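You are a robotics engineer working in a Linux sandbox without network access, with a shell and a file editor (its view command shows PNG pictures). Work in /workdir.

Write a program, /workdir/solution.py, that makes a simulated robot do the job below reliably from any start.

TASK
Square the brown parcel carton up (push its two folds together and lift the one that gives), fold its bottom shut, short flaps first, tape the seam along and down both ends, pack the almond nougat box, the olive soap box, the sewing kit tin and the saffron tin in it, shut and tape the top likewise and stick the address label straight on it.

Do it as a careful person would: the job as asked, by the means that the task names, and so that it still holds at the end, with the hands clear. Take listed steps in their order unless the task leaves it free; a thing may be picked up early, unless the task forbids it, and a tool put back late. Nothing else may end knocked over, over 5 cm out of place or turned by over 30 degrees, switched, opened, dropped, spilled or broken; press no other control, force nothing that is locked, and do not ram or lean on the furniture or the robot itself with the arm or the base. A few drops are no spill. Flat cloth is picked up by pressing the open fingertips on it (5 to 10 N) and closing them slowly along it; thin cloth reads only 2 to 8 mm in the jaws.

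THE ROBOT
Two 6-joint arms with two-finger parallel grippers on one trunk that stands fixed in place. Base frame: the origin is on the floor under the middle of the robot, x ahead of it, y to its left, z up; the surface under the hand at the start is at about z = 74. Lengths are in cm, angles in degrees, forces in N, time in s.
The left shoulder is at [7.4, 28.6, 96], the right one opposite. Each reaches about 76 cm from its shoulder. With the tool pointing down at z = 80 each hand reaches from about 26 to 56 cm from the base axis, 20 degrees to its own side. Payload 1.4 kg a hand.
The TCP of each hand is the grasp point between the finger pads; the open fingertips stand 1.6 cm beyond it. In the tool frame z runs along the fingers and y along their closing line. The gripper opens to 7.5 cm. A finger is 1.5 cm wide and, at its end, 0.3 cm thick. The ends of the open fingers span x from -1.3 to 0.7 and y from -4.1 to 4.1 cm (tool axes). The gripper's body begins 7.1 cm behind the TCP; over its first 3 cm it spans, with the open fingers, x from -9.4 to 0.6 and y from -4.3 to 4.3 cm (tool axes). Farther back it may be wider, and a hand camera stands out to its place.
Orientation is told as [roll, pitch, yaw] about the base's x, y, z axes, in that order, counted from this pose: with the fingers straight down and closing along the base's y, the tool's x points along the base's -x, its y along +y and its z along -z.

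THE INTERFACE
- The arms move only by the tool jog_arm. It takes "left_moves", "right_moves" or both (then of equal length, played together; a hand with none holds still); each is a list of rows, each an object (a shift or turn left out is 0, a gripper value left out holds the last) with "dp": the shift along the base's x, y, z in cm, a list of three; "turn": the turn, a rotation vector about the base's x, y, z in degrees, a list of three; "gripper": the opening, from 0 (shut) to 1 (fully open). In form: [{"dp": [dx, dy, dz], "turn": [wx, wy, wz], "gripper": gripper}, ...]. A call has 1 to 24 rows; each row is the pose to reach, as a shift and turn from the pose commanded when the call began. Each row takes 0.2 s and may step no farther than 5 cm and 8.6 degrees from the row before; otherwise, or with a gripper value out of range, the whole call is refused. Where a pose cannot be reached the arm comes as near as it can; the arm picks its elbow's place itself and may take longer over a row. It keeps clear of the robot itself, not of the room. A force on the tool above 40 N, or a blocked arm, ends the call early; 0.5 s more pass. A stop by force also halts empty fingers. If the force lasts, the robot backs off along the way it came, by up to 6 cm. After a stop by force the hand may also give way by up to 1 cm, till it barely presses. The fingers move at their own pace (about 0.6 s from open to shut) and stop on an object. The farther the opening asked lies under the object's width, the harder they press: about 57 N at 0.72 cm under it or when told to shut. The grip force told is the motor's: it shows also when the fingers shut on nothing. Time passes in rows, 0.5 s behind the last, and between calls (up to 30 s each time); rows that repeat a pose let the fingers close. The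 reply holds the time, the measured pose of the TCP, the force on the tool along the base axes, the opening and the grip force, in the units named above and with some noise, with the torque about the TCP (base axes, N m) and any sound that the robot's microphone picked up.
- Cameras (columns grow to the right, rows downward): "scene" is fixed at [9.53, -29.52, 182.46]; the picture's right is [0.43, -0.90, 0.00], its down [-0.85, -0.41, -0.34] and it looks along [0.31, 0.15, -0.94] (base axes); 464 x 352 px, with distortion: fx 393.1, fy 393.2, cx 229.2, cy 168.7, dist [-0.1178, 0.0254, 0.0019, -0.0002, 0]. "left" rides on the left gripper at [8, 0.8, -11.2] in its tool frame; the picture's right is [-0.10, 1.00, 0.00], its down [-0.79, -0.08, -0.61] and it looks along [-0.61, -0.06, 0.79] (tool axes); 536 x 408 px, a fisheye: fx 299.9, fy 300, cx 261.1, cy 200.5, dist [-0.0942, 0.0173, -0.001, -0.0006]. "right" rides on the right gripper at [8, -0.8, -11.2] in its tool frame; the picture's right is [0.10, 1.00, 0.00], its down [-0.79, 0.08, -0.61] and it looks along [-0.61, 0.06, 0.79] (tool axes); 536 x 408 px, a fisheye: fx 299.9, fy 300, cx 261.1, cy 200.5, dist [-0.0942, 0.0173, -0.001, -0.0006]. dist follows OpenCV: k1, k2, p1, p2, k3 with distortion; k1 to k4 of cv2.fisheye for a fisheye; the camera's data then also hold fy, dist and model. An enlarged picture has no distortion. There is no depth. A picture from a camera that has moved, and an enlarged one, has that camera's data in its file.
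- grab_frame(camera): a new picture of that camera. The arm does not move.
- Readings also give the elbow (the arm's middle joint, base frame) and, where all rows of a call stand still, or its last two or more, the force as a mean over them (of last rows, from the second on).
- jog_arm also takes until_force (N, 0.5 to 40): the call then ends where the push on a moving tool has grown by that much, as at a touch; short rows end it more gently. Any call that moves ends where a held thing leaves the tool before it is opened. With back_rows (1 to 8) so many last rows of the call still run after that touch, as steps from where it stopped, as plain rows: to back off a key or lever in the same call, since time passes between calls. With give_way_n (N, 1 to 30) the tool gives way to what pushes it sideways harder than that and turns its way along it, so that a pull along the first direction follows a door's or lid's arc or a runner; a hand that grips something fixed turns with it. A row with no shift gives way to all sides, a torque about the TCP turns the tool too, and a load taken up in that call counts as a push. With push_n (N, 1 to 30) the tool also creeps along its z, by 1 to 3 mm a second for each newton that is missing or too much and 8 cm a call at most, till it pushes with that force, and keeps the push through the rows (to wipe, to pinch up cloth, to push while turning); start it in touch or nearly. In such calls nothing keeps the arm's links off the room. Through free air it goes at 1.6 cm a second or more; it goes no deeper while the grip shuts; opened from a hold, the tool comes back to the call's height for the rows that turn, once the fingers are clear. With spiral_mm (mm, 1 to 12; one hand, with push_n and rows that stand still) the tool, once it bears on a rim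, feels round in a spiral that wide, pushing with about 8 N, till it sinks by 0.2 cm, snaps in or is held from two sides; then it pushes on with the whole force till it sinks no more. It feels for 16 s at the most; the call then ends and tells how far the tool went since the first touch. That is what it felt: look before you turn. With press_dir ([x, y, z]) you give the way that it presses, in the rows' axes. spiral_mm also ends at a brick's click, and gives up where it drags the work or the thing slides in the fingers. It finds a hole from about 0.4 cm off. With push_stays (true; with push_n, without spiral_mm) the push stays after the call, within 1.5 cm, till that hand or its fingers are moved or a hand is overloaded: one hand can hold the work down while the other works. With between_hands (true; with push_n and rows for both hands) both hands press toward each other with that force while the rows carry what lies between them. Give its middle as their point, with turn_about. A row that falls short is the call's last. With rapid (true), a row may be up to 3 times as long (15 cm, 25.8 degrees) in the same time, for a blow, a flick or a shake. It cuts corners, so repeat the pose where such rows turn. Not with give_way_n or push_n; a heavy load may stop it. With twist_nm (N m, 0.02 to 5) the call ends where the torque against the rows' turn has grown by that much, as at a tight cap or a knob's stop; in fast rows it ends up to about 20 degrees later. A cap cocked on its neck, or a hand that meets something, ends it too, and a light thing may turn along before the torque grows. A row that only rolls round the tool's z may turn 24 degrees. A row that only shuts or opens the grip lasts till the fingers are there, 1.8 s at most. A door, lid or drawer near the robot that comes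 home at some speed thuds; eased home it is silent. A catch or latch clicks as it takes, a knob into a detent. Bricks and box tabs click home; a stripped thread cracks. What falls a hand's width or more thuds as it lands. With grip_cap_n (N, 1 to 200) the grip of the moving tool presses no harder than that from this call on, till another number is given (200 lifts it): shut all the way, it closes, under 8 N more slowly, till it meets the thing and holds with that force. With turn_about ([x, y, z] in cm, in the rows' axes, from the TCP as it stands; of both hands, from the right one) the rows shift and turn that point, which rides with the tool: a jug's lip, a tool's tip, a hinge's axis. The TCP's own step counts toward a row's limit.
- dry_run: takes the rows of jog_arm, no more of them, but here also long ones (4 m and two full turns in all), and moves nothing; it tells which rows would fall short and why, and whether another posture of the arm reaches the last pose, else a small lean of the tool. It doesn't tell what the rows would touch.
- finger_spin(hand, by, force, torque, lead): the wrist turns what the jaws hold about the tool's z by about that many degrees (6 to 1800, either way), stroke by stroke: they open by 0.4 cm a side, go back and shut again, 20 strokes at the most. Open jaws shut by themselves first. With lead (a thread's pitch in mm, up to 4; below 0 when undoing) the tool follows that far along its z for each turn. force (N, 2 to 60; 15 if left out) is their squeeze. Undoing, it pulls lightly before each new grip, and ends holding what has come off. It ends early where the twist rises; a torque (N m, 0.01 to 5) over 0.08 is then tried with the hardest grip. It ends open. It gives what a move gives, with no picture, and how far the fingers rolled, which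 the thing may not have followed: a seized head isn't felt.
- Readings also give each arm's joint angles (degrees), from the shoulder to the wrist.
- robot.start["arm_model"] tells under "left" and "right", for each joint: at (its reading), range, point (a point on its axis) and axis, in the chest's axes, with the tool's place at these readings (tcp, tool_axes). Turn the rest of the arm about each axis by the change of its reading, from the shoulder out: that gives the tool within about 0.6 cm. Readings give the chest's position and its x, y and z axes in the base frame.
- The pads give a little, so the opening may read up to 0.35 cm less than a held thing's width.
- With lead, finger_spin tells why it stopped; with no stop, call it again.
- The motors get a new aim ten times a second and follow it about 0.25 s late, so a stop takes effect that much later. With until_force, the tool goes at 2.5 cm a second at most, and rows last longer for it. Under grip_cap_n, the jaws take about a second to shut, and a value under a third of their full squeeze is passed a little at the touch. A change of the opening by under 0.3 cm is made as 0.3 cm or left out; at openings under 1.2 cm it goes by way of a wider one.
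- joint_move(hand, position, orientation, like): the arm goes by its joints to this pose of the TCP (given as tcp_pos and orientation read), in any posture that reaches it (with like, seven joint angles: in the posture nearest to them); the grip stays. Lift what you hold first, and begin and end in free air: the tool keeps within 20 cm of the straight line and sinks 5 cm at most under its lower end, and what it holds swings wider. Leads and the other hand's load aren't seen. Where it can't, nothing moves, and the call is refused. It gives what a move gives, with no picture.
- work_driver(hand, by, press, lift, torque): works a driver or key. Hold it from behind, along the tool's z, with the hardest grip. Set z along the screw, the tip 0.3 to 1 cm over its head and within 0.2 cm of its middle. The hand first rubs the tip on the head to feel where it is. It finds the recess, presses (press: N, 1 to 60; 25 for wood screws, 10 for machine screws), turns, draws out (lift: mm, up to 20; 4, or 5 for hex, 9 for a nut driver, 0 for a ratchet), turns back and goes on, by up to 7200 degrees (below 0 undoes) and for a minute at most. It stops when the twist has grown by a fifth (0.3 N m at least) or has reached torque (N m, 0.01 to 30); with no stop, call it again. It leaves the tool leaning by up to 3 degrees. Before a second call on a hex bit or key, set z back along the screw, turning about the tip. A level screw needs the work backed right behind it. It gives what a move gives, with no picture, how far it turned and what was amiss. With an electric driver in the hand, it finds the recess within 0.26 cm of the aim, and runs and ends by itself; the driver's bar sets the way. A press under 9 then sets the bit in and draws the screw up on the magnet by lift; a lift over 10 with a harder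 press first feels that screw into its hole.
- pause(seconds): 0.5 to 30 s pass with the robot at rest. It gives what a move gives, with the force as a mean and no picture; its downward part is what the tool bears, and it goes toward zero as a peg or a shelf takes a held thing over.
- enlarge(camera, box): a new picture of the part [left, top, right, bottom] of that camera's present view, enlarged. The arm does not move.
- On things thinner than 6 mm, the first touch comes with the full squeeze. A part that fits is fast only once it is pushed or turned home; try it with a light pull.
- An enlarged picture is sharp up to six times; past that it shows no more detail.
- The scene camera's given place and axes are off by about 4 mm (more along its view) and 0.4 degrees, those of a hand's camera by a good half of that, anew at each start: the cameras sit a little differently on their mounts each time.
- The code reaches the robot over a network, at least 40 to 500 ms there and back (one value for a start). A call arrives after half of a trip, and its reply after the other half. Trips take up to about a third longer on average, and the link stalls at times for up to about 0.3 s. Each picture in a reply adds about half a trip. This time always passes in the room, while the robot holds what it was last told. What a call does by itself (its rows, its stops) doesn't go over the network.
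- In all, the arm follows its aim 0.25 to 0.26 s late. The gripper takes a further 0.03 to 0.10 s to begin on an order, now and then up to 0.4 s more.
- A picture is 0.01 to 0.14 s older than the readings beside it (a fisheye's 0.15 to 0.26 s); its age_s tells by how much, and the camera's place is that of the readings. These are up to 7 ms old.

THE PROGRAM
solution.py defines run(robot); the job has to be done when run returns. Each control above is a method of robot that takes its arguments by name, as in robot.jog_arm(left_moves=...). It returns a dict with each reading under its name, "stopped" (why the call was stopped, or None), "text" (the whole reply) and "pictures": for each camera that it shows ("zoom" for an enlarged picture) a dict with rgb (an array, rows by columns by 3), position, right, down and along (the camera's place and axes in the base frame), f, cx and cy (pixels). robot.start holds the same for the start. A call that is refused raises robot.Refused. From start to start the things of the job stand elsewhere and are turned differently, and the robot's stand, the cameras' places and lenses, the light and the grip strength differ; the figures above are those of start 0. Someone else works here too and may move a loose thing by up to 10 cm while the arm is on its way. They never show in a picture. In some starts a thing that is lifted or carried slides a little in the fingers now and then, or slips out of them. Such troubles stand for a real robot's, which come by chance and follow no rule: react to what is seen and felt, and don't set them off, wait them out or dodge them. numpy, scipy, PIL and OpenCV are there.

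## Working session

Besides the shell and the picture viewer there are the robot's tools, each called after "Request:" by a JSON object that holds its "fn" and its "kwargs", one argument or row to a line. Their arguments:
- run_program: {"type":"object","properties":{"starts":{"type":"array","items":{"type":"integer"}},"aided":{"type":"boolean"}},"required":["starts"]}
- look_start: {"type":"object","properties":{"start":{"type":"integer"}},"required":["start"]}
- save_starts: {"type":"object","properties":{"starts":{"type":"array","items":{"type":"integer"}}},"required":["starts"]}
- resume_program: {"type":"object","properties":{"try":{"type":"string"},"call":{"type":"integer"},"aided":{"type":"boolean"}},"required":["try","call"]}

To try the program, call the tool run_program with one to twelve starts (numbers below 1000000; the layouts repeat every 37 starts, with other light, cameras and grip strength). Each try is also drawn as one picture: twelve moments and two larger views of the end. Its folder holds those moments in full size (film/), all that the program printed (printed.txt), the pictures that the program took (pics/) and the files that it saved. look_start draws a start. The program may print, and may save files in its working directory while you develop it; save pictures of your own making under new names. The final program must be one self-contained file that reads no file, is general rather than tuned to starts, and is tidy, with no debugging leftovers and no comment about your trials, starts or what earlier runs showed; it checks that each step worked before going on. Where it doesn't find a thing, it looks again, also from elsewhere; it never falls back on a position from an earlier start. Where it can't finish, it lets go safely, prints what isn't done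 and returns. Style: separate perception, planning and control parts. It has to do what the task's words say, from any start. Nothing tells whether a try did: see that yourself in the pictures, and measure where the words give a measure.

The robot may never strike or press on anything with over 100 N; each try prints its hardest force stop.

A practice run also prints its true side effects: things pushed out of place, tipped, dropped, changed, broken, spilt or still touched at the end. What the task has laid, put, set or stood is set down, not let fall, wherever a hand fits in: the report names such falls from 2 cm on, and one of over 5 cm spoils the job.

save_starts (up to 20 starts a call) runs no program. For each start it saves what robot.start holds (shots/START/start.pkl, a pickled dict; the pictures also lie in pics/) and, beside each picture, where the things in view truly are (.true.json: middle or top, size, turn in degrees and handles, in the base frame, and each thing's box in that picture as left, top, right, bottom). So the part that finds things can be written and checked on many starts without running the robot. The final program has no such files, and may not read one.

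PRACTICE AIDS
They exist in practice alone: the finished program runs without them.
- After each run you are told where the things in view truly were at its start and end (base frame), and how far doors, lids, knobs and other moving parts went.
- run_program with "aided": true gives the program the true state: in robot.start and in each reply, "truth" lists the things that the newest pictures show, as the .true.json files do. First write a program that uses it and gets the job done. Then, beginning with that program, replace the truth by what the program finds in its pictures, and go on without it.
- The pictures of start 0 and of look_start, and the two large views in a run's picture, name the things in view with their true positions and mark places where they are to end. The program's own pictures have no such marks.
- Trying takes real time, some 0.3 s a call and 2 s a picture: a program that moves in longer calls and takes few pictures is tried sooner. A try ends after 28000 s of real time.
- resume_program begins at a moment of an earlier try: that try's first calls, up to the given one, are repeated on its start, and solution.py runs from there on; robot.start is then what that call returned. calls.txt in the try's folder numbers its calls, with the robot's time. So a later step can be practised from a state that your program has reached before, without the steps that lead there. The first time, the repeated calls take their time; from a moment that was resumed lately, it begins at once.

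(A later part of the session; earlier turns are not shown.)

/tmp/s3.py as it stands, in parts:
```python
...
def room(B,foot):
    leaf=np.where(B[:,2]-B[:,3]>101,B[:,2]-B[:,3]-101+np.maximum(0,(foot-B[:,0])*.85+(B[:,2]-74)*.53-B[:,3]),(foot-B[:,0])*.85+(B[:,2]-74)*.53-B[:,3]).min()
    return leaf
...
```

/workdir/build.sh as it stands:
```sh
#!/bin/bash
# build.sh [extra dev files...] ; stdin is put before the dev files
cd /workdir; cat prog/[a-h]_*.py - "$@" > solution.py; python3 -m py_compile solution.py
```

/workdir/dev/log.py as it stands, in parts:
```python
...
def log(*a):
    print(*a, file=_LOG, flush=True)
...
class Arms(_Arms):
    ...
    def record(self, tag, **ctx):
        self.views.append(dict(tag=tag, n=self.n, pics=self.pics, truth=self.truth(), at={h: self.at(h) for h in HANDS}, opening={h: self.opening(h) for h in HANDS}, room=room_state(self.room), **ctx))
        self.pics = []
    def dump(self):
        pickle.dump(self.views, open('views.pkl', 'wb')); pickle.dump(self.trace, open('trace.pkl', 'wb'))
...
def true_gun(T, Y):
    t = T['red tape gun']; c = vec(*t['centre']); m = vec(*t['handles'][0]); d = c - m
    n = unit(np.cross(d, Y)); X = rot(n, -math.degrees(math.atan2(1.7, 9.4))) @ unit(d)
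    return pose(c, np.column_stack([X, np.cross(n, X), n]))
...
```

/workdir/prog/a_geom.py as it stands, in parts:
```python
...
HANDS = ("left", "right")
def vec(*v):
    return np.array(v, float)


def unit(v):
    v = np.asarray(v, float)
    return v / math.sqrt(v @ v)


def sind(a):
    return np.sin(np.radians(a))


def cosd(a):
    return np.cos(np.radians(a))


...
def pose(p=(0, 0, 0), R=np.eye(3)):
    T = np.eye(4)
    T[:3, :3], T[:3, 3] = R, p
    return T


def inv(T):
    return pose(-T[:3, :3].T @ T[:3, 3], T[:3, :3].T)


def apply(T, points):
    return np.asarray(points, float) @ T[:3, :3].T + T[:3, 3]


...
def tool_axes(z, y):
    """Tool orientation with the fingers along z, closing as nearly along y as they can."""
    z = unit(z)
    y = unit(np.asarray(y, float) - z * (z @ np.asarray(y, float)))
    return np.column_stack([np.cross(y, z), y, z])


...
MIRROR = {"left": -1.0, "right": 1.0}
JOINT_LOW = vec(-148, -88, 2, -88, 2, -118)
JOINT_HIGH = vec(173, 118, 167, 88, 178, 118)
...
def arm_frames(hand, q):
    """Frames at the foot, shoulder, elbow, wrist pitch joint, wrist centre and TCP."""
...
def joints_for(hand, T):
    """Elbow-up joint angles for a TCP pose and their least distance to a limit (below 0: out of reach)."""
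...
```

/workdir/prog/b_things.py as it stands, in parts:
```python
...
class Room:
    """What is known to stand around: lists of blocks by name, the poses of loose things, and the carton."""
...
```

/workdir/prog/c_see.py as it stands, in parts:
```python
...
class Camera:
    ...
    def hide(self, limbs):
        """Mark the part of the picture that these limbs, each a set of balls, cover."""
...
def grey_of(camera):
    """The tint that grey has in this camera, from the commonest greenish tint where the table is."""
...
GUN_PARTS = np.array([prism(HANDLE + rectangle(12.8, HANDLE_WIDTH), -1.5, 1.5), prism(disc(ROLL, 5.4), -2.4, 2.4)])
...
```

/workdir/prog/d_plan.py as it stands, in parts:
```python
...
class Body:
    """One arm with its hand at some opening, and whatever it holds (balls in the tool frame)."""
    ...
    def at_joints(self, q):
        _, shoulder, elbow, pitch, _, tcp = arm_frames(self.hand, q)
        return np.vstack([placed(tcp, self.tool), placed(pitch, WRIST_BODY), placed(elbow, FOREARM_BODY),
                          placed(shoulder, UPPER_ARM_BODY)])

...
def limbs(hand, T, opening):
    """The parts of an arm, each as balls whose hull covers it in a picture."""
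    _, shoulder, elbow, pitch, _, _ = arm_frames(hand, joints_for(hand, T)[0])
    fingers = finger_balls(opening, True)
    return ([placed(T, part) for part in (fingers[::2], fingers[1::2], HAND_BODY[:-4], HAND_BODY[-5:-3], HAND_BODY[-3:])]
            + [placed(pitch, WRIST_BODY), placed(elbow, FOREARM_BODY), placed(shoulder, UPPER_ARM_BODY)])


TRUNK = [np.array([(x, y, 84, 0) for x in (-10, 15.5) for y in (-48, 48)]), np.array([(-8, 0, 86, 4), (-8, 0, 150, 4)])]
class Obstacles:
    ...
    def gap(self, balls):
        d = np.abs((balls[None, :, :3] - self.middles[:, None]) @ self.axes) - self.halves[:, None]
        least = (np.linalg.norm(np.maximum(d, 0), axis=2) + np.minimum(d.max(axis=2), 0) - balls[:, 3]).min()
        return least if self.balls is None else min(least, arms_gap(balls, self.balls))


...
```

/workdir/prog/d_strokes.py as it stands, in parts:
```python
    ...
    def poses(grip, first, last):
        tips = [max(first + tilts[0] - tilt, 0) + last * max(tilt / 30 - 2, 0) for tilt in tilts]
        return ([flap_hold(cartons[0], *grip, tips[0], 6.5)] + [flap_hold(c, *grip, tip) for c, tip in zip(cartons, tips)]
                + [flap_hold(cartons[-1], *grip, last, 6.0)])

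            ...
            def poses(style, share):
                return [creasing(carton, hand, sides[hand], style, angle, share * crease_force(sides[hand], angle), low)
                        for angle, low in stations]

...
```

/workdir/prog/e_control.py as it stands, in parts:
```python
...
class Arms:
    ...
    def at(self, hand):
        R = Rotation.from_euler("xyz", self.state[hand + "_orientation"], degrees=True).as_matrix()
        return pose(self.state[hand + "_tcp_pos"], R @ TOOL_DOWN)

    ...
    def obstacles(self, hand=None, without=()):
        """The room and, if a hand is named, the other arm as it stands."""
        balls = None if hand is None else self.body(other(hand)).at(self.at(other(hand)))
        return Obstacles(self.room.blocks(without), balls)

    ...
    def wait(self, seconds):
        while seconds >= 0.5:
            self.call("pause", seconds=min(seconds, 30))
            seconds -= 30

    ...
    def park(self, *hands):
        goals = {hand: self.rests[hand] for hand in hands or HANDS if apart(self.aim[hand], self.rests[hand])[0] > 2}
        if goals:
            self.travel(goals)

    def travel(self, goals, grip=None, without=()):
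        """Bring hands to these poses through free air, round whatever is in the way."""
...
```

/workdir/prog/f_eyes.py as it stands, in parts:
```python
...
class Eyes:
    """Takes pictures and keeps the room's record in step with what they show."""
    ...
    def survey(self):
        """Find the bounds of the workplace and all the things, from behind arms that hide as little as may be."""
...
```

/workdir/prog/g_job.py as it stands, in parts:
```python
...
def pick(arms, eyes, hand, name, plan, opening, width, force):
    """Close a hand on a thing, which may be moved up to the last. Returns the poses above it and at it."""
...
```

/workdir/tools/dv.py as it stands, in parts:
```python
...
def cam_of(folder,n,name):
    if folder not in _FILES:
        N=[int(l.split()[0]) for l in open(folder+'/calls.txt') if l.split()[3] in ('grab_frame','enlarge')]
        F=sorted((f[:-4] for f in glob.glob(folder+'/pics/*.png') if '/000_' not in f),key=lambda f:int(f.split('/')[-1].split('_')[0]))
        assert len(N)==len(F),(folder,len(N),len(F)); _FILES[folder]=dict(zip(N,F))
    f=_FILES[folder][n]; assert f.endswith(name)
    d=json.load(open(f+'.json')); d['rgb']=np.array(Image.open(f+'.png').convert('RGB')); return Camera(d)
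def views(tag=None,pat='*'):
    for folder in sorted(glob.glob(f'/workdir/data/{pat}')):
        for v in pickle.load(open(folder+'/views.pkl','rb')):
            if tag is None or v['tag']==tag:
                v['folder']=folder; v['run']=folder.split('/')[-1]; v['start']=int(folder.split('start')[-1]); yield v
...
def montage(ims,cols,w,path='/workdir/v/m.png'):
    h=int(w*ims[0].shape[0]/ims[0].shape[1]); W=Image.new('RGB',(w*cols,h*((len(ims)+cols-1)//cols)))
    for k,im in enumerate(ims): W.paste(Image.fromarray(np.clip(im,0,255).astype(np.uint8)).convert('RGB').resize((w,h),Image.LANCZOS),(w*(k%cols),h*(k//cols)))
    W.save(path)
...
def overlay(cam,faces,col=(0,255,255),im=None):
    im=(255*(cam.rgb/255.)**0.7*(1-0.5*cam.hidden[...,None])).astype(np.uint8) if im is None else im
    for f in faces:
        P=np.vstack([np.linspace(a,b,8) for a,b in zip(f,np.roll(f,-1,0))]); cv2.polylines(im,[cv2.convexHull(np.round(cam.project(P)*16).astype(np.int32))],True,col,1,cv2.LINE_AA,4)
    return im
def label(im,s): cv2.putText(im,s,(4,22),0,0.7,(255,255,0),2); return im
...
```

```bash
cd /workdir; sed -n '/^# Taping/,/^# Packing/p' prog/d_strokes.py; cat prog/a_geom.py | sed -n '95,200p'
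```

```text
# Taping. The tape runs along the carton's -y: up the first wall, over the top, down the last wall
# --------------------------------------------------------------------------------------

UPRIGHT_GRIP = pose((-10.8, -1.7, -1.2), rot(EY, -9))


def at_handle(point, yaw, lean=0.0, force=0.0):
    """Command for the left hand at the gun's handle, leaning at least this far and bearing this force."""
    return pressing("left", pose(point, reaching("left", point - EZ, yaw, 0, lean)), force * EZ)


# Stations of the roller: (along, drop below the top, face, the gun's tilt, force, distance off the surface)
FIRST_WALL, ON_TOP, LAST_WALL = -90, 0, 90
OVER_FIRST, ABOVE_FIRST = (-END - 1, 0, ON_TOP, -5, 0, 7), (-END, -3, FIRST_WALL, -43, 0, 2.5)
BEFORE_FIRST, ON_FIRST = (-END, 5.5, FIRST_WALL, -44, 0, 2.5), (-END, 5.5, FIRST_WALL, -44, 5)
UP_FIRST_WALL = [(-END, 0.5, FIRST_WALL, -43, 5), (-END, -1, FIRST_WALL, -42, 4.5), (-END, -2.8, FIRST_WALL, -38, 3)]
ONTO_TOP, MIDWAY = (1.5 - END, 0, ON_TOP, -33), (-3, 0, ON_TOP, -22, 6)
SECOND_HALF = [(3, 0, ON_TOP, 5, 6), (9, 0, ON_TOP, 36, 6), (END - 0.7, 0, ON_TOP, 45, 5)]
OFF_TOP = [(END, 0, ON_TOP, 47, 0, 0.5), (END, -1.5, LAST_WALL, 47, 0, 2)]
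BEFORE_LAST = (END, 3.2, LAST_WALL, 47, 0, 2)
DOWN_LAST_WALL = [(END, 3.2, LAST_WALL, 47, 5), (END, 0.9, LAST_WALL, 47, 5), (END, 5.5, LAST_WALL, 47, 5)]
CUT = [(END, 5, LAST_WALL, 26, 4), (END, 4, LAST_WALL, 28, 0, 2.5), (END, -9, LAST_WALL, 15, 0, 2.5)]
FIRST_LEG = [OVER_FIRST, BEFORE_FIRST, ON_FIRST, UP_FIRST_WALL[-1], (*ONTO_TOP, 6), MIDWAY]
LAST_LEG = [MIDWAY, *SECOND_HALF, OFF_TOP[-1], BEFORE_LAST, DOWN_LAST_WALL[-1], CUT[-1]]


def seam_station(carton, along, drop, face, tilt, force=0.0, off=0.0):
    """Gun pose with the roller on the seam's line, and the force with which it presses there."""
    ahead = -carton.T[:3, 1]
    normal = cosd(face) * EZ + sind(face) * ahead
    centre = apply(carton.T, (0, -along, TOP - drop)) + (ROLLER_RADIUS + off) * normal
    x, y = -cosd(tilt) * EZ - sind(tilt) * ahead, -cosd(tilt) * ahead + sind(tilt) * EZ
    return pose(centre, np.column_stack([x, y, np.cross(x, y)])) @ pose(-ROLLER), -force * normal


def rolling(carton, grip, *station):
    """Command for the left hand, which holds the gun with this grip, to press the roller on at a station."""
    gun, push = seam_station(carton, *station)
    return exerting("left", gun @ grip, [(GUN_WEIGHT * EZ, apply(gun, GUN_MIDDLE)), (push, apply(gun, ROLLER))])


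def seam_hold(carton, along, style, force=0.0, off=0.0):
    """Command for the open right hand to press both long flaps down."""
    turn, lean = style
    R = rot(carton.T[:3, 0], lean) @ down(carton.yaw + 90 + turn)
    return pushing("right", apply(carton.T, (0, -along, TOP + off)), R, -EZ, force)


def edge_hold(carton, along, R, force=0.0, off=0.0):
    """Command for the shut right hand to hold the carton down beside the tape."""
    return pushing("right", apply(carton.T, (SHORT / 2 - 2, -along, TOP + off)), R, -EZ, force)


def gun_arm(grip):
    return Body("left", HANDLE_WIDTH, placed(inv(grip), GUN_BODY), tips=False)


def gun_sweep(carton, grip, stations):
    """Balls of the left arm and the gun at these stations, and of the arm as it is commanded there."""
    gun, bare = gun_arm(grip), Body("left", HANDLE_WIDTH, tips=False)
    return np.vstack([gun.at(seam_station(carton, *station)[0] @ grip) for station in stations]
                     + [bare.at(rolling(carton, grip, *station)) for station in stations])


def plan_taping(room, carton, grip):
    """How the right hand holds the shut carton for the first and for the last leg of the tape."""
    first, last = (Obstacles(room.blocks(("carton",)), gun_sweep(carton, grip, leg)) for leg in (FIRST_LEG, LAST_LEG))
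    options = [(abs(along - 3) / 8 + abs(lean - 30) / 80 + abs(turn) / 400, (along, (turn, lean)))
               for along in (1, 3, 5, 7) for lean in (0, 15, 30, 45) for turn in (0, 180)]
    seam = best_of(Body("right", 7.5), options, lambda hold: [
        (seam_hold(carton, *hold, force, off), first) for force, off in ((0, 8), (0, 0), (12, 0))])[0]
    options = [(cost + abs(along) / 12, (along, R)) for along in (0, -4, 4, 7) for cost, R in tool_options(20, 20, 45)]
    edge = best_of(Body("right"), options, lambda hold: [
        (edge_hold(carton, *hold, force, off), last) for force, off in ((0, 3), (0, 0), (12, 0))])[0]
    return seam, edge


class Workplace:
    """Rates places at which the carton, with its lower flaps as given, could be folded and taped."""

    def __init__(self, room, lower):
        gripping = block(room.poses["gun"] @ pose(HANDLE + 14 * EZ), (20, 11, 20))
        self.standing = Obstacles(room.blocks(("table", "carton")) + [gripping])
        self.taping, self.arm = Obstacles(room.blocks(("carton", "gun"))), gun_arm(UPRIGHT_GRIP)
        self.edges, self.lower = outline(Carton((0, 0, 0, 90), 60, lower)), lower

    def spares(self, place):
        """The room (cm) that is left in each of several respects."""
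        ends = (BEFORE_FIRST, ON_FIRST, ABOVE_FIRST, OFF_TOP[-1], BEFORE_LAST, DOWN_LAST_WALL[-1], CUT[-1])
        yield self.standing.gap(placed(level(*place[:2], 0, place[2]), self.edges)) - 0.5
        carton = Carton(place, 90, self.lower)
        for station in ends:
            yield margin(self.arm, [(seam_station(carton, *station)[0] @ UPRIGHT_GRIP, self.taping)]) - 0.5
            yield reach("left", rolling(carton, UPRIGHT_GRIP, *station)) / 3
        if self.lower:
            yield 1 + min(reach("right", T) for T in stowing(carton, *SLOTS[SEWING])) / 4
        sweep = gun_sweep(carton, UPRIGHT_GRIP, ends[3:6])
        yield 1 + max(arms_gap(sweep, Body("right").at(edge_hold(carton, *hold, 12)))
                      for hold in ((0, down(30, 20, 65)), (7, down(30, 40, 30))))


def work_spot(room, lower):
    """Where the carton, with its lower flaps as given, has most room to be folded and taped."""
    spares = Workplace(room, lower).spares

    def cost(place):
        x, y, yaw, _ = place
        overhang = max(room.near_edge + 13 - x, 0)
        return overhang / 3 + abs(x - 42) / 8 + max(x - 44, 0) / 8 + abs(y - 2) / 20 + abs(yaw + 46) / 40

    score, best = -99.0, None
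    for place in sorted(itertools.product(range(37, 50), range(-10, 13), range(-61, -30, 3), [90]), key=cost):
        rating = 1.5 - cost(place)
        if rating <= score:
            break
        for spare in spares(place):
            rating = min(rating, spare - cost(place))
            if rating <= score:
                break
        if rating > score:
            score, best = rating, vec(*place)
    return best


# --------------------------------------------------------------------------------------
# Packing: two stacks, which leave the right short flap room to be folded well over
    """Tool orientation with the fingers along z, closing as nearly along y as they can."""
    z = unit(z)
    y = unit(np.asarray(y, float) - z * (z @ np.asarray(y, float)))
    return np.column_stack([np.cross(y, z), y, z])


def down(yaw=0.0, lean=0.0, side=0.0):
    """Fingers down at this yaw; lean swings them away from the camera's side, side to the left."""
    return rot(EZ, yaw) @ rot(EX, side) @ rot(EY, -lean) @ TOOL_DOWN


def yaw_of(v):
    return math.degrees(math.atan2(v[1], v[0]))


def heading(yaw):
    return vec(cosd(yaw), sind(yaw), 0.0)


# ======================================================================================
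# Arm kinematics. Joints: base yaw, shoulder, elbow, wrist pitch, wrist yaw, roll
# ======================================================================================

ARM_FOOT = {"left": vec(6, 30, 96), "right": vec(6, -30, 96)}
MIRROR = {"left": -1.0, "right": 1.0}
JOINT_LOW = vec(-148, -88, 2, -88, 2, -118)
JOINT_HIGH = vec(173, 118, 167, 88, 178, 118)
SHOULDER_OUT, UPPER_ARM, FOREARM, WRIST_LINK = 2.0, 26.4, (24.5, 6.0), 7.4
WRIST_TO_TCP = vec(4.4, 0.0, 16.63)
FLANGE_AXES = np.array([[0.0, 0, 1], [0, 1, 0], [-1, 0, 0]])


def arm_frames(hand, q):
    """Frames at the foot, shoulder, elbow, wrist pitch joint, wrist centre and TCP."""
    m = MIRROR[hand]
    foot = pose(ARM_FOOT[hand], rot(EZ, m * q[0]))
    shoulder = foot @ pose((SHOULDER_OUT, 0, 0), rot(EY, q[1]))
    elbow = shoulder @ pose((0, 0, UPPER_ARM), rot(EY, q[2] - 90))
    pitch = elbow @ pose((FOREARM[0], 0, FOREARM[1]), rot(EY, q[3]))
    wrist = pitch @ pose((WRIST_LINK, 0, 0), rot(EZ, -m * (q[4] - 90)))
    tcp = wrist @ pose(R=rot(EX, m * q[5]) @ FLANGE_AXES) @ pose(WRIST_TO_TCP)
    return foot, shoulder, elbow, pitch, wrist, tcp


def joints_for(hand, T):
    """Elbow-up joint angles for a TCP pose and their least distance to a limit (below 0: out of reach)."""
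    m = MIRROR[hand]
    w = T[:3, 3] - T[:3, :3] @ WRIST_TO_TCP - ARM_FOOT[hand]
    a = math.atan2(w[1], w[0])
    c, s = math.cos(a), math.sin(a)
    R = np.array([[c, s, 0], [-s, c, 0], [0, 0, 1]]) @ T[:3, :3]
    z = R[:, 2]
    swing = math.asin(max(-1.0, min(1.0, z[1])))
    phi = math.atan2(-z[2], z[0])
    if phi < -math.pi / 2:
        phi += 2 * math.pi
    up = vec(math.sin(phi), 0, math.cos(phi))
    roll = math.atan2(R[:, 1] @ up, -R[:, 0] @ up)
    r = math.hypot(w[0], w[1]) - SHOULDER_OUT - WRIST_LINK * math.cos(phi)
    h = w[2] + WRIST_LINK * math.sin(phi)
    fore, d = math.hypot(*FOREARM), math.hypot(r, h)
    spare = UPPER_ARM + fore - d
    bend = math.acos(max(-1.0, min(1.0, (d * d - UPPER_ARM ** 2 - fore ** 2) / (2 * UPPER_ARM * fore))))
    q2 = math.atan2(r, h) - math.atan2(fore * math.sin(bend), UPPER_ARM + fore * math.cos(bend))
    q3 = bend + math.atan2(FOREARM[1], FOREARM[0])
    q = np.degrees([m * a, q2, q3, phi - q2 - q3 + math.pi / 2, math.pi / 2 - m * swing, m * roll])
    return q, min(np.min(q - JOINT_LOW), np.min(JOINT_HIGH - q), spare * 6.0)


def reach(hand, T):
    return joints_for(hand, T)[1]


JOINT_STIFFNESS = vec(80, 80, 80, 10, 10, 10)


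def jacobian(hand, q):
    """Maps joint turns (rad) to the TCP's shift (m) and turn (rad)."""
    m = MIRROR[hand]
    foot, shoulder, elbow, pitch, wrist, tcp = arm_frames(hand, q)
    joints = [(foot, m * EZ), (shoulder, EY), (elbow, EY), (pitch, EY), (wrist, -m * EZ), (wrist, m * EX)]
    J = np.zeros((6, 6))
    for i, (T, a) in enumerate(joints):
        J[3:, i] = T[:3, :3] @ a
        J[:3, i] = np.cross(J[3:, i], tcp[:3, 3] - T[:3, 3]) / 100
    return J


def exerting(hand, T, loads):
    """The pose to command so that the soft arm stands at T while it exerts these (force, point) loads."""
    if not loads:
        return T
    q = joints_for(hand, T)[0]
    wrench = sum(np.concatenate([force, np.cross((point - T[:3, 3]) / 100, force)]) for force, point in loads)
    bent = q + np.degrees(jacobian(hand, q).T @ wrench / JOINT_STIFFNESS)
    return arm_frames(hand, bent)[-1] @ inv(arm_frames(hand, q)[-1]) @ T


def pressing(hand, T, force, point=None):
    return exerting(hand, T, [(np.asarray(force, float), T[:3, 3] if point is None else np.asarray(point, float))])


def joint_path(hand, A, B, count=12):
    """Poses from A to B along which every joint turns steadily."""
    qa, qb = joints_for(hand, A)[0], joints_for(hand, B)[0]
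    return [arm_frames(hand, qa + (qb - qa) * k / count)[-1] for k in range(1, count)] + [B]
```

```bash
cd /workdir; cat >> tools/dv.py <<'EOF'
def eye(v,k=-1,hide=True):
    """k-th picture of a record made by the real Eyes, prepared as they did"""
    n,name=v['pics'][k]; cam=cam_of(v['folder'],n,name); key='scene' if name=='zoom' else name
    b=v['before']; G=b['greys']; cam.grey=G[key] if key in G else grey_of(cam)
    if key=='scene': cam.T[:3,3]+=b['offset']
    if hide:
        cam.hide(TRUNK)
        for h in HANDS: cam.hide(limbs(h,v['at'][h],v['opening'][h])[:3 if h==name else None])
    return cam
EOF
cat > /tmp/a.py <<'EOF'
exec(open('/workdir/tools/dv.py').read())
ims=[]
for v in views('gun_grip','134*'):
    cam=eye(v); tool=v['at']['left']
    im=overlay(cam,apply(tool@inv(v['result']),GUN_PARTS))
    if 'red tape gun' in v['truth']:
        G=true_gun(v['truth'],tool[:3,1]); 
    ims.append(label(im,v['run'][4:]+f" {v['n']}"))
montage(ims[:6],3,536)
EOF
export OMP_NUM_THREADS=1 OPENBLAS_NUM_THREADS=1; python3 /tmp/a.py
```

```text
(no output)
```

View /workdir/v/m.png

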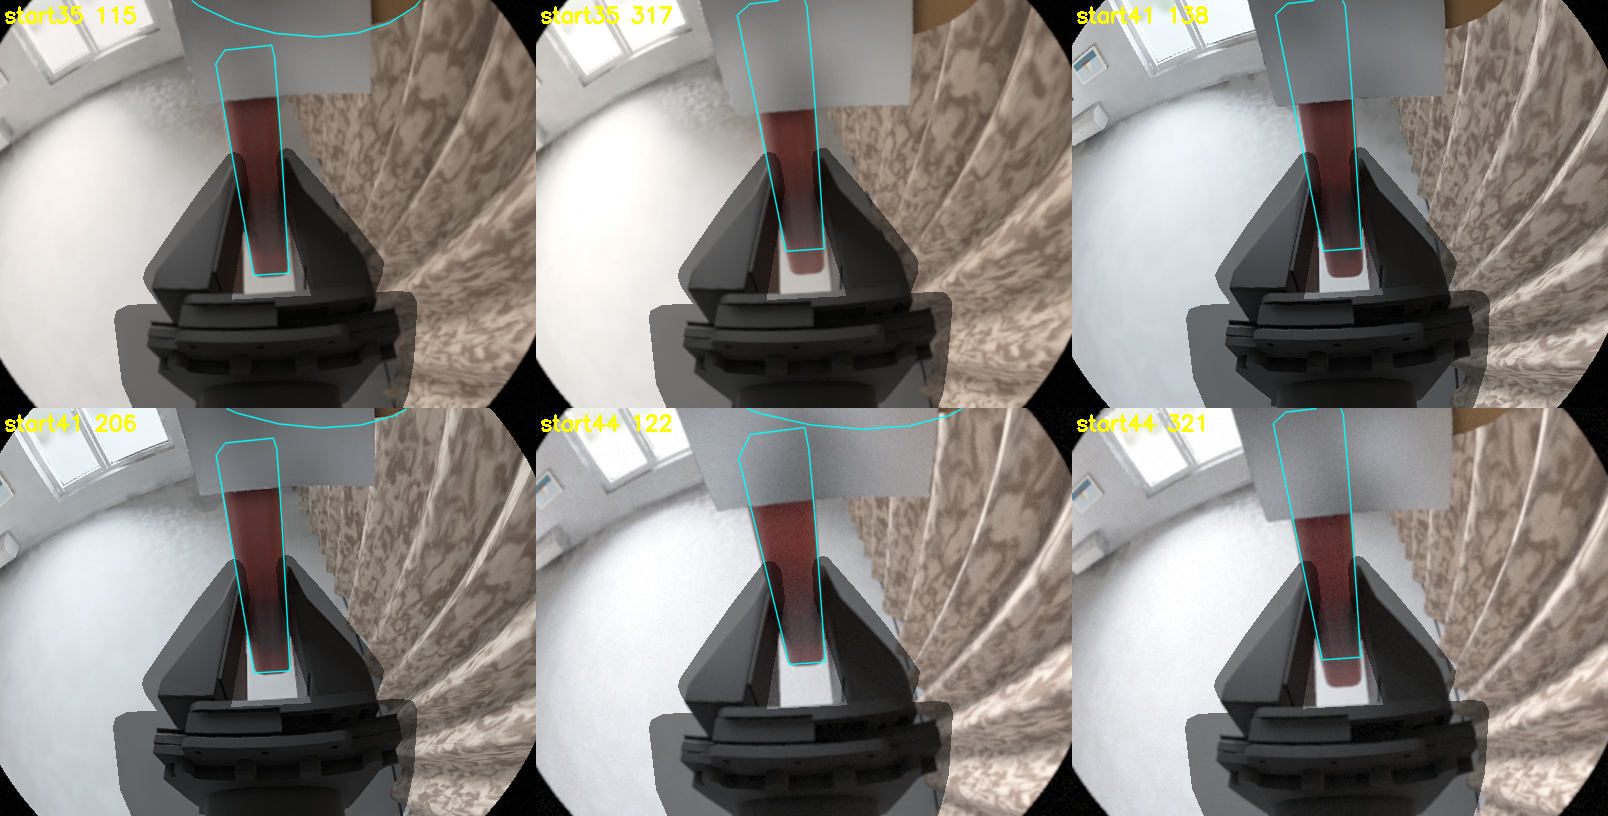

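```bash
cd /workdir; cat prog/d_plan.py; sed -n 1,60p prog/a_geom.py | grep -n "^def \|^import\|^from"; sed -n '/^def plan_viewing/,/^def /p;/^def plan_rest/,/^def /p' prog/d_strokes.py
```

```text
# ======================================================================================
# Planning: the robot is a set of balls, the room a set of blocks
# ======================================================================================

FINGER_END = np.array([(x, y, 1.6) for x in (-1.3, 0.7) for y in (-0.3, 0.3)])
FINGER = ((1.6, -1.3, 0.2), (0.0, -1.8, 0.6), (-1.5, -2.5, 1.2), (-3.5, -4.5, 1.8), (-5.5, -7.3, 2.4))  # z, x, thickness
HAND_BODY = np.array(
    [(x, y, -8.6, 1.5) for x in (-7.9, -4.4, -0.9) for y in (-2.8, 0, 2.8)]
    + [(x, y, -7.2, 0.1) for x in (-9.3, -7, -4.4, -2, 0.5) for y in (-4.2, 4.2)]
    + [(-9.3, y, -7.2, 0.1) for y in (-2, 0, 2)]
    + [(-4.4, 0, -12.5, 3.7), (-4.4, 0, -16.6, 3.7), (1, 0, -12, 1.7), (4, 0, -12, 1.5), (8, 0, -11.7, 2.0)])
WRIST_BODY = np.array([(7.4, 0, 6.5, 3.0), (0, 0, 0, 3.7)] + [(9.8, y, z, 0.5) for y in (-2.4, 2.4) for z in (6.5, 9)])
UPPER_ARM_BODY = np.array([(0, 0, z, 4.2) for z in (0, 7, 14, 20, 26.4)])
FOREARM_BODY = np.array([(x, 0, 6, 3.7) for x in (3, 7, 11, 15, 20, 24.5)])


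def finger_balls(opening, tips):
    return np.array([(x, side * (opening / 2 + thick), z, 0.1) for z, back, thick in FINGER[0 if tips else 2:]
                     for x in (0.6, back / 2, back) for side in (-1, 1)])


class Body:
    """One arm with its hand at some opening, and whatever it holds (balls in the tool frame)."""

    def __init__(self, hand, opening=0.0, held=None, tips=True):
        self.hand = hand
        self.tool = np.vstack([finger_balls(opening, tips), HAND_BODY] + ([] if held is None else [held]))

    def at_joints(self, q):
        _, shoulder, elbow, pitch, _, tcp = arm_frames(self.hand, q)
        return np.vstack([placed(tcp, self.tool), placed(pitch, WRIST_BODY), placed(elbow, FOREARM_BODY),
                          placed(shoulder, UPPER_ARM_BODY)])

    def at(self, T):
        return self.at_joints(joints_for(self.hand, T)[0])


def limbs(hand, T, opening):
    """The parts of an arm, each as balls whose hull covers it in a picture."""
    _, shoulder, elbow, pitch, _, _ = arm_frames(hand, joints_for(hand, T)[0])
    fingers = finger_balls(opening, True)
    return ([placed(T, part) for part in (fingers[::2], fingers[1::2], HAND_BODY[:-4], HAND_BODY[-5:-3], HAND_BODY[-3:])]
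            + [placed(pitch, WRIST_BODY), placed(elbow, FOREARM_BODY), placed(shoulder, UPPER_ARM_BODY)])


TRUNK = [np.array([(x, y, 84, 0) for x in (-10, 15.5) for y in (-48, 48)]), np.array([(-8, 0, 86, 4), (-8, 0, 150, 4)])]


class Obstacles:
    """Blocks, and the balls of the other arm, to keep clear of."""

    def __init__(self, blocks, balls=None):
        self.middles = np.array([T[:3, 3] for T, _ in blocks])
        self.axes = np.array([T[:3, :3] for T, _ in blocks])
        self.halves = np.array([half for _, half in blocks])
        self.balls = balls

    def gap(self, balls):
        d = np.abs((balls[None, :, :3] - self.middles[:, None]) @ self.axes) - self.halves[:, None]
        least = (np.linalg.norm(np.maximum(d, 0), axis=2) + np.minimum(d.max(axis=2), 0) - balls[:, 3]).min()
        return least if self.balls is None else min(least, arms_gap(balls, self.balls))


def arms_gap(A, B):
    return (cdist(A[:, :3], B[:, :3]) - A[:, 3:] - B[:, 3]).min() - 1.0


def margin(body, stroke, enough=-99.0):
    """The least room (cm) that a stroke of (pose, obstacles) leaves to them and to the arm's limits."""
    solved = [joints_for(body.hand, T) for T, _ in stroke]
    least = min(spare for _, spare in solved) / 4
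    for (q, _), (_, obstacles) in zip(solved, stroke):
        if least < enough:
            break
        least = min(least, obstacles.gap(body.at_joints(q)))
    return least


def best_of(body, options, stroke, ample=1.5):
    """Of (cost, choice) options the choice whose stroke leaves most room for the least cost, and that room."""
    score, found = -99.0, (None, -99.0)
    for cost, choice in sorted(options, key=lambda option: option[0]):
        if ample - cost <= score:
            break
        room = margin(body, stroke(choice), score + cost)
        if min(room, ample) - cost > score:
            score, found = min(room, ample) - cost, (choice, room)
    return found


def touching(point, R, push):
    """TCP pose with the foremost corner of the shut fingertips, along push, at this point."""
    ahead = FINGER_END @ (R.T @ np.asarray(push, float))
    weight = np.exp(6 * (ahead - ahead.max()) / np.linalg.norm(push))
    return pose(np.asarray(point, float) - R @ (weight @ FINGER_END / weight.sum()), R)


def tip_at(point, R):
    return pose(np.asarray(point, float) - R @ FINGER_END.mean(axis=0), R)


def pushing(hand, point, R, push, force):
    """Command that has the shut fingertips push along push with this force at this point."""
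    return pressing(hand, touching(point, R, push), force * unit(push), point)


def joint_line(qa, qb, every):
    n = max(1, math.ceil(np.abs((qb - qa) * vec(1.6, 1.5, 1.2, 1, 1, 0.8)).max() / every))
    return [qa + (qb - qa) * k / n for k in range(1, n + 1)]


def rest_pose(hand):
    """Folded up, where the arm hides little of the table."""
    return pose((24, 29, 108), down(0, 30)) if hand == "left" else pose((18, -50, 106), down(-55, 30))


def plan_rest(room, hand, eye):
    """Where an arm hides least of the work from a camera at this place."""
    sights = np.array([(x, y, z) for x in range(26, 63, 6) for y in range(-48, 53, 5) for z in (TABLE, TABLE + 15)])
    worth = np.where(np.hypot(sights[:, 0] - 42, sights[:, 1] - 2) < 21, 1.0, 0.15 * (sights[:, 2] == TABLE))
    lines = (sights - eye) / np.linalg.norm(sights - eye, axis=1, keepdims=True)
    body, obstacles, side = Body(hand, 7.5), Obstacles(room.blocks()), -MIRROR[hand]

    def cost(T):
        (q, spare), balls = joints_for(hand, T), body.at(T)
        offsets = balls[:, :3] - eye
        hidden = ((offsets ** 2).sum(axis=1) - (lines @ offsets.T) ** 2 < (balls[:, 3] + 1.5) ** 2).any(axis=1)
        cramped = spare < 10 or obstacles.gap(balls[:-len(UPPER_ARM_BODY)]) < 4 or side * T[1, 3] < 22
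        return worth @ hidden + np.abs(q - usual).sum() / 40 + 1000 * cramped

    usual = joints_for(hand, rest_pose(hand))[0]
    return min([rest_pose(hand)] + [pose(vec(*ARM_FOOT[hand][:2], z) + radius * heading(side * turn), down(side * turn, lean))
                                    for turn in range(-20, 126, 18) for radius in (18, 26, 36, 46)
                                    for z in (98, 106, 120, 134) for lean in (0, 30, 70)], key=cost)


def within_reach(hand, T, spare=0.5):
    """A pose near this one, rather turned than shifted, that keeps the joints this far within their limits."""
    if reach(hand, T) > 0.6 * spare:
        return T
    nears = [T]
    for _ in range(8):
        q = joints_for(hand, pose(T[:3, 3], nears[-1][:3, :3]))[0]
        nears.append(arm_frames(hand, np.clip(q, JOINT_LOW + spare, JOINT_HIGH - spare))[-1])
    return min(nears[1:], key=lambda near: np.dot(apart(near, T), (1, 0.12)))


def route(body, A, B, obstacles):
    """Joint way points from A to B through free air, and the room by which the way falls short."""
    hand = body.hand
    poses = [A, B]
    for T in (A, B):
        back = T @ pose((0, 0, -7))
        poses += [within_reach(hand, each, 5) for each in (back, shifted(back, 10 * EZ), *(shifted(T, up * EZ) for up in (6, 13, 22)))]
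    side = -MIRROR[hand]
    poses += [rest_pose(hand)] + [pose((x, side * y, z), down(side * (y - 30), lean))
                                  for x, y, z, lean in ((36, 28, 100, 10), (38, 26, 112, 55), (42, 8, 112, 55))]
    solved = [joints_for(hand, T) for T in poses]
    nodes = [np.clip(q, JOINT_LOW, JOINT_HIGH) for k, (q, spare) in enumerate(solved) if k < 2 or spare > 1]
    ends = [(T[:3, 3], obstacles.gap(body.at_joints(q))) for T, q in zip((A, B), nodes)]

    def lack(qa, qb):
        worst = 0.0
        for q in joint_line(qa, qb, 4.0):
            tcp = arm_frames(hand, q)[-1][:3, 3]
            wanted = min([3.5] + [gap - 0.4 + 0.12 * np.linalg.norm(tcp - p) for p, gap in ends])
            worst = max(worst, wanted - obstacles.gap(body.at_joints(q)))
        return worst

    lacks = {}
    costs = np.array([[np.abs(qa - qb).max() + 0.3 * np.abs(qa - qb).sum() + 5 for qb in nodes] for qa in nodes])
    while True:
        before = dijkstra(costs, indices=0, return_predecessors=True)[1]
        way = [1]
        while way[0] != 0:
            way.insert(0, before[way[0]])
        edges = list(zip(way, way[1:]))
        unknown = [edge for edge in edges if edge not in lacks]
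        if not unknown:
            return [nodes[k] for k in way], max(lacks[edge] for edge in edges)
        for i, j in unknown:
            lacks[i, j] = lacks[j, i] = lack(nodes[i], nodes[j])
            costs[i, j] = costs[j, i] = costs[i, j] + 400 * lacks[i, j] + 1000 * (lacks[i, j] > 1)
1:import collections
2:import contextlib
3:import itertools
4:import math
6:import cv2
7:import numpy as np
8:from scipy import ndimage, optimize
9:from scipy.sparse.csgraph import dijkstra
10:from scipy.spatial.distance import cdist
11:from scipy.spatial.transform import Rotation
23:def vec(*v):
27:def unit(v):
32:def sind(a):
36:def cosd(a):
40:def wrap(a, period=360.0):
44:def rot(axis, angle):
53:def from_rotvec(w):
57:def rotvec(R):
def plan_viewing(room, hand, target, distance, pitch=65, bearing=None):
    """A pose for looking at the target that the arm can take, from as near this pitch and bearing as may be."""
    obstacles = Obstacles(room.blocks())
    bearing = yaw_of(target - ARM_FOOT[hand]) if bearing is None else bearing
    options = [(abs(turn) / 60 + abs(steeper) / 30 + abs(pan) / 50, (bearing + turn, pitch + steeper, pan))
               for turn in (0, -15, 15, -30, 30, -45, 45) for steeper in (0, -10, 10, -20, -30) for pan in (0, -20, 20, -40, 40)]
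    return viewing(target, distance, *best_of(Body(hand, 7.5), options, lambda view: [(viewing(target, distance, *view), obstacles)], 2.5)[0])


# --------------------------------------------------------------------------------------
# Squaring the flat carton up
# --------------------------------------------------------------------------------------

def opened(left, angle):
```

```bash
cd /workdir; cat > /tmp/a.py <<'EOF'
exec(open('/workdir/tools/dv.py').read())
ims=[]
for v in views('calibrate','134*'):
    pass
for f in sorted(glob.glob('/workdir/data/134*')):
    F=sorted(p for p in glob.glob(f+'/pics/*.png') if ('left' in p or 'right' in p) and '/000_' not in p)
    ims+= [np.array(Image.open(p).convert('RGB')) for p in F[:2]]
montage(ims[:6],3,536)
v=next(views('flat','134_start44'))
for k,t in v['truth'].items(): print(k,{a:b for a,b in t.items() if a!='name'})
EOF
export OMP_NUM_THREADS=1 OPENBLAS_NUM_THREADS=1; python3 /tmp/a.py | cut -c1-330
```

```text
brown parcel carton {'centre': [46.0, 4.5, 74.2], 'size': [24.0, 10.1, 0.4], 'yaw': -90.0, 'tilt': 0, 'foot_top_z': [74.0, 74.3]}
almond nougat box {'centre': [60.4, -43.7, 75.3], 'size': [5.0, 12.5, 2.6], 'yaw': -1.0, 'tilt': 0, 'foot_top_z': [74.0, 76.6]}
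inside {'top': [41.5, 4.5, 82.8], 'size': [22.8, 15.8], 'yaw': -90.0}
olive soap box {'centre': [39.0, -31.2, 75.7], 'size': [5.4, 8.5, 3.4], 'yaw': -88.0, 'tilt': 0, 'foot_top_z': [74.0, 77.4]}
sewing kit tin {'centre': [51.2, -30.5, 75.2], 'size': [5.6, 9.2, 2.4], 'yaw': -71.0, 'tilt': 0, 'foot_top_z': [74.0, 76.4]}
saffron tin {'centre': [36.4, -46.7, 75.2], 'size': [4.6, 6.6, 2.4], 'yaw': -98.0, 'tilt': 0, 'foot_top_z': [74.0, 76.4]}
address label {'centre': [50.5, 42.5, 81.5], 'size': [7.6, 11.4, 0.0], 'yaw': -90.0, 'tilt': 0, 'foot_top_z': [81.4, 81.6]}
right bottom flap {'centre': [37.0, -16.0, 74.5], 'handles': [[33.5, -13.3, 74.4]], 'moves': 'turns', 'axis': [0.0, 1.0, -0.03], 'pivot': [41.3, -16.0, 74.5], 'now': -0.0, 'shut_open': [90.0, 0.0]}
left bottom flap {'centre': [37.0, 8.0, 74.9], 'handles': [[33.5, 5.3, 75.0]], 'moves': 'turns', 'axis': [0.0, -1.0, 0.03], 'pivot': [41.3, 8.0, 74.9], 'now': 0.0, 'shut_open': [90.0, 0.0]}
back bottom flap {'centre': [36.6, -12.5, 75.2], 'handles': [[33.1, -16.4, 75.2]], 'moves': 'turns', 'axis': [0.0, -1.0, 0.0], 'pivot': [40.9, -12.5, 75.2], 'now': 0.0, 'shut_open': [90.0, 0.0]}
front bottom flap {'centre': [36.6, 4.5, 74.2], 'handles': [[33.1, 8.4, 74.2]], 'moves': 'turns', 'axis': [0.0, 1.0, 0.0], 'pivot': [40.9, 4.5, 74.2], 'now': 0.0, 'shut_open': [90.0, 0.0]}
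left wall {'centre': [46.0, 8.0, 74.9], 'moves': 'turns', 'axis': [-1.0, 0.0, 0.0], 'pivot': [46.0, -0.5, 75.0], 'now': 2.0, 'shut_open': [90.0, 0.0]}
back wall {'centre': [46.0, -12.5, 75.2], 'moves': 'turns', 'axis': [-1.0, 0.0, 0.0], 'pivot': [46.0, -24.5, 75.0], 'now': 178.0, 'shut_open': [90.0, 0.0]}
red tape gun {'centre': [49.4, 26.5, 76.9], 'size': [30.7, 12.5, 5.8], 'yaw': 0.0, 'tilt': 0, 'foot_top_z': [74.0, 79.8], 'handles': [[40.0, 24.8, 76.9]]}
left top flap {'centre': [55.0, 8.0, 74.9], 'handles': [[58.5, 8.0, 74.9]], 'moves': 'turns', 'axis': [0.0, 1.0, -0.03], 'pivot': [50.7, 8.0, 74.9], 'now': 0.0, 'shut_open': [90.0, 0.0]}
back top flap {'centre': [55.4, -12.5, 75.2], 'handles': [[58.9, -12.5, 75.2]], 'moves': 'turns', 'axis': [0.0, 1.0, 0.0], 'pivot': [51.1, -12.5, 75.2], 'now': 0.0, 'shut_open': [90.0, 0.0]}
```

View /workdir/v/m.png

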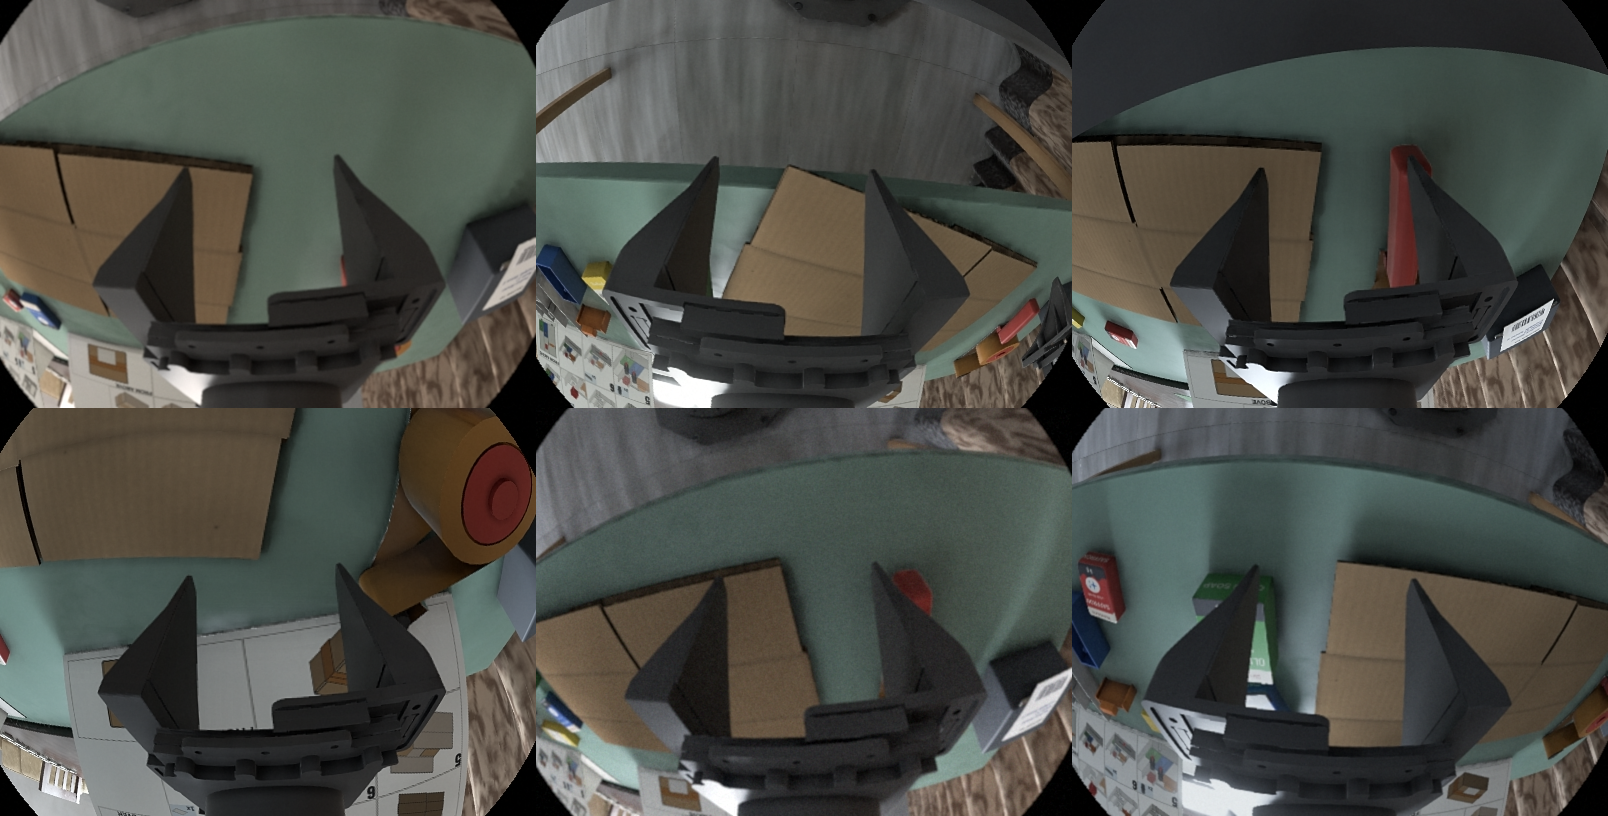

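```bash
cd /workdir; sed -n '/^def viewing/,/^def /p;/^def reaching/,/^def /p' prog/d_strokes.py; cat > dev/calib.py <<'EOF'

CAM = {h: pose((8, -MIRROR[h] * 0.8, -11.2), tool_axes(vec(-0.61, 0.06 * MIRROR[h], 0.79), vec(0, 1, 0))) for h in HANDS}
def run(robot):
    arms = Arms(robot, Room()); eyes = Eyes(arms); room = arms.room
    Eyes.calibrate = lambda self: None
    eyes.survey(); eyes.look('scene'); arms.record('calib scene', before=dict(offset=eyes.offset, greys=dict(eyes.greys)))
    flat = room.poses['flat']; dice = np.random.default_rng(1)
    for hand in HANDS:
        ob, body, Q = arms.obstacles(hand), Body(hand, 0), []
        for it in range(60000):
            q = dice.uniform(np.maximum(JOINT_LOW + 4, (-30, -50, 0, -90, 20, -110)), np.minimum(JOINT_HIGH - 4, (90, 90, 160, 90, 160, 110)))
            T = arm_frames(hand, q)[-1]; C = T @ CAM[hand]; p = apply(inv(C), flat[:3, 3]); d = np.linalg.norm(p)
            look = unit(vec(cosd(14) * -0.61 + sind(14) * 0.79, 0, cosd(14) * 0.79 + sind(14) * 0.61))
            if not 26 < d < 45 or (T[:3, :3] @ look) @ unit(flat[:3, 3] - C[:3, 3]) < cosd(20) or C[2, 3] - 74 < 0.6 * d: continue
            if np.abs(joints_for(hand, T)[0] - q).max() < 1 and ob.gap(body.at_joints(q)) > 5: Q.append(q)
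        Q = np.array(Q); pick = [0]
        while len(pick) < min(22, len(Q)): pick.append(int(np.argmax(cdist(Q * (2, 2, 2, 1, 1, .7), Q[pick] * (2, 2, 2, 1, 1, .7)).min(axis=1))))
        log(hand, len(Q)); q = joints_for(hand, arms.at(hand))[0]
        while pick:
            k = min(pick, key=lambda k: np.abs(Q[k] - q).max()); pick.remove(k); q = Q[k]
            try: arms.travel({hand: arm_frames(hand, q)[-1]}, grip={hand: 0})
            except Failure: continue
            arms.wait(0.5); eyes.look(hand)
            arms.record('calib', hand=hand, q=vec(*arms.state[hand + '_joint angles']), aimq=q, before=dict(offset=eyes.offset, greys=dict(eyes.greys)))
        arms.park()
        eyes.look('scene'); arms.record('calib scene', before=dict(offset=eyes.offset, greys=dict(eyes.greys)))
    arms.dump()
EOF
echo "" | ./build.sh dev/log.py dev/calib.py && echo ok
```

```text
def viewing(target, distance, bearing, pitch, pan=0.0):
    """TCP pose whose camera sees the target, past the fingertips, from this distance, bearing and pitch."""
    along = heading(bearing) * cosd(pitch) - EZ * sind(pitch)
    R = down(bearing + pan, 72 - pitch)
    return pose(np.asarray(target, float) - distance * along - R @ CAMERA_PLACE, R)


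def plan_viewing(room, hand, target, distance, pitch=65, bearing=None):
def reaching(hand, point, yaw=0.0, side=0.0, least=6.0):
    """Fingers as nearly down as the arm allows with its fingertips at this point."""
    leans = least + np.arange(0, 54, 2.0)
    spares = [min(reach(hand, tip_at(point, down(yaw, lean, side))), 9.0) for lean in leans]
    return down(yaw, leans[np.argmax(spares)], side)


def squeezing(left, right, force, yaw=0.0, leans=(0, 0), down_forces=(2, 0)):
ok
```

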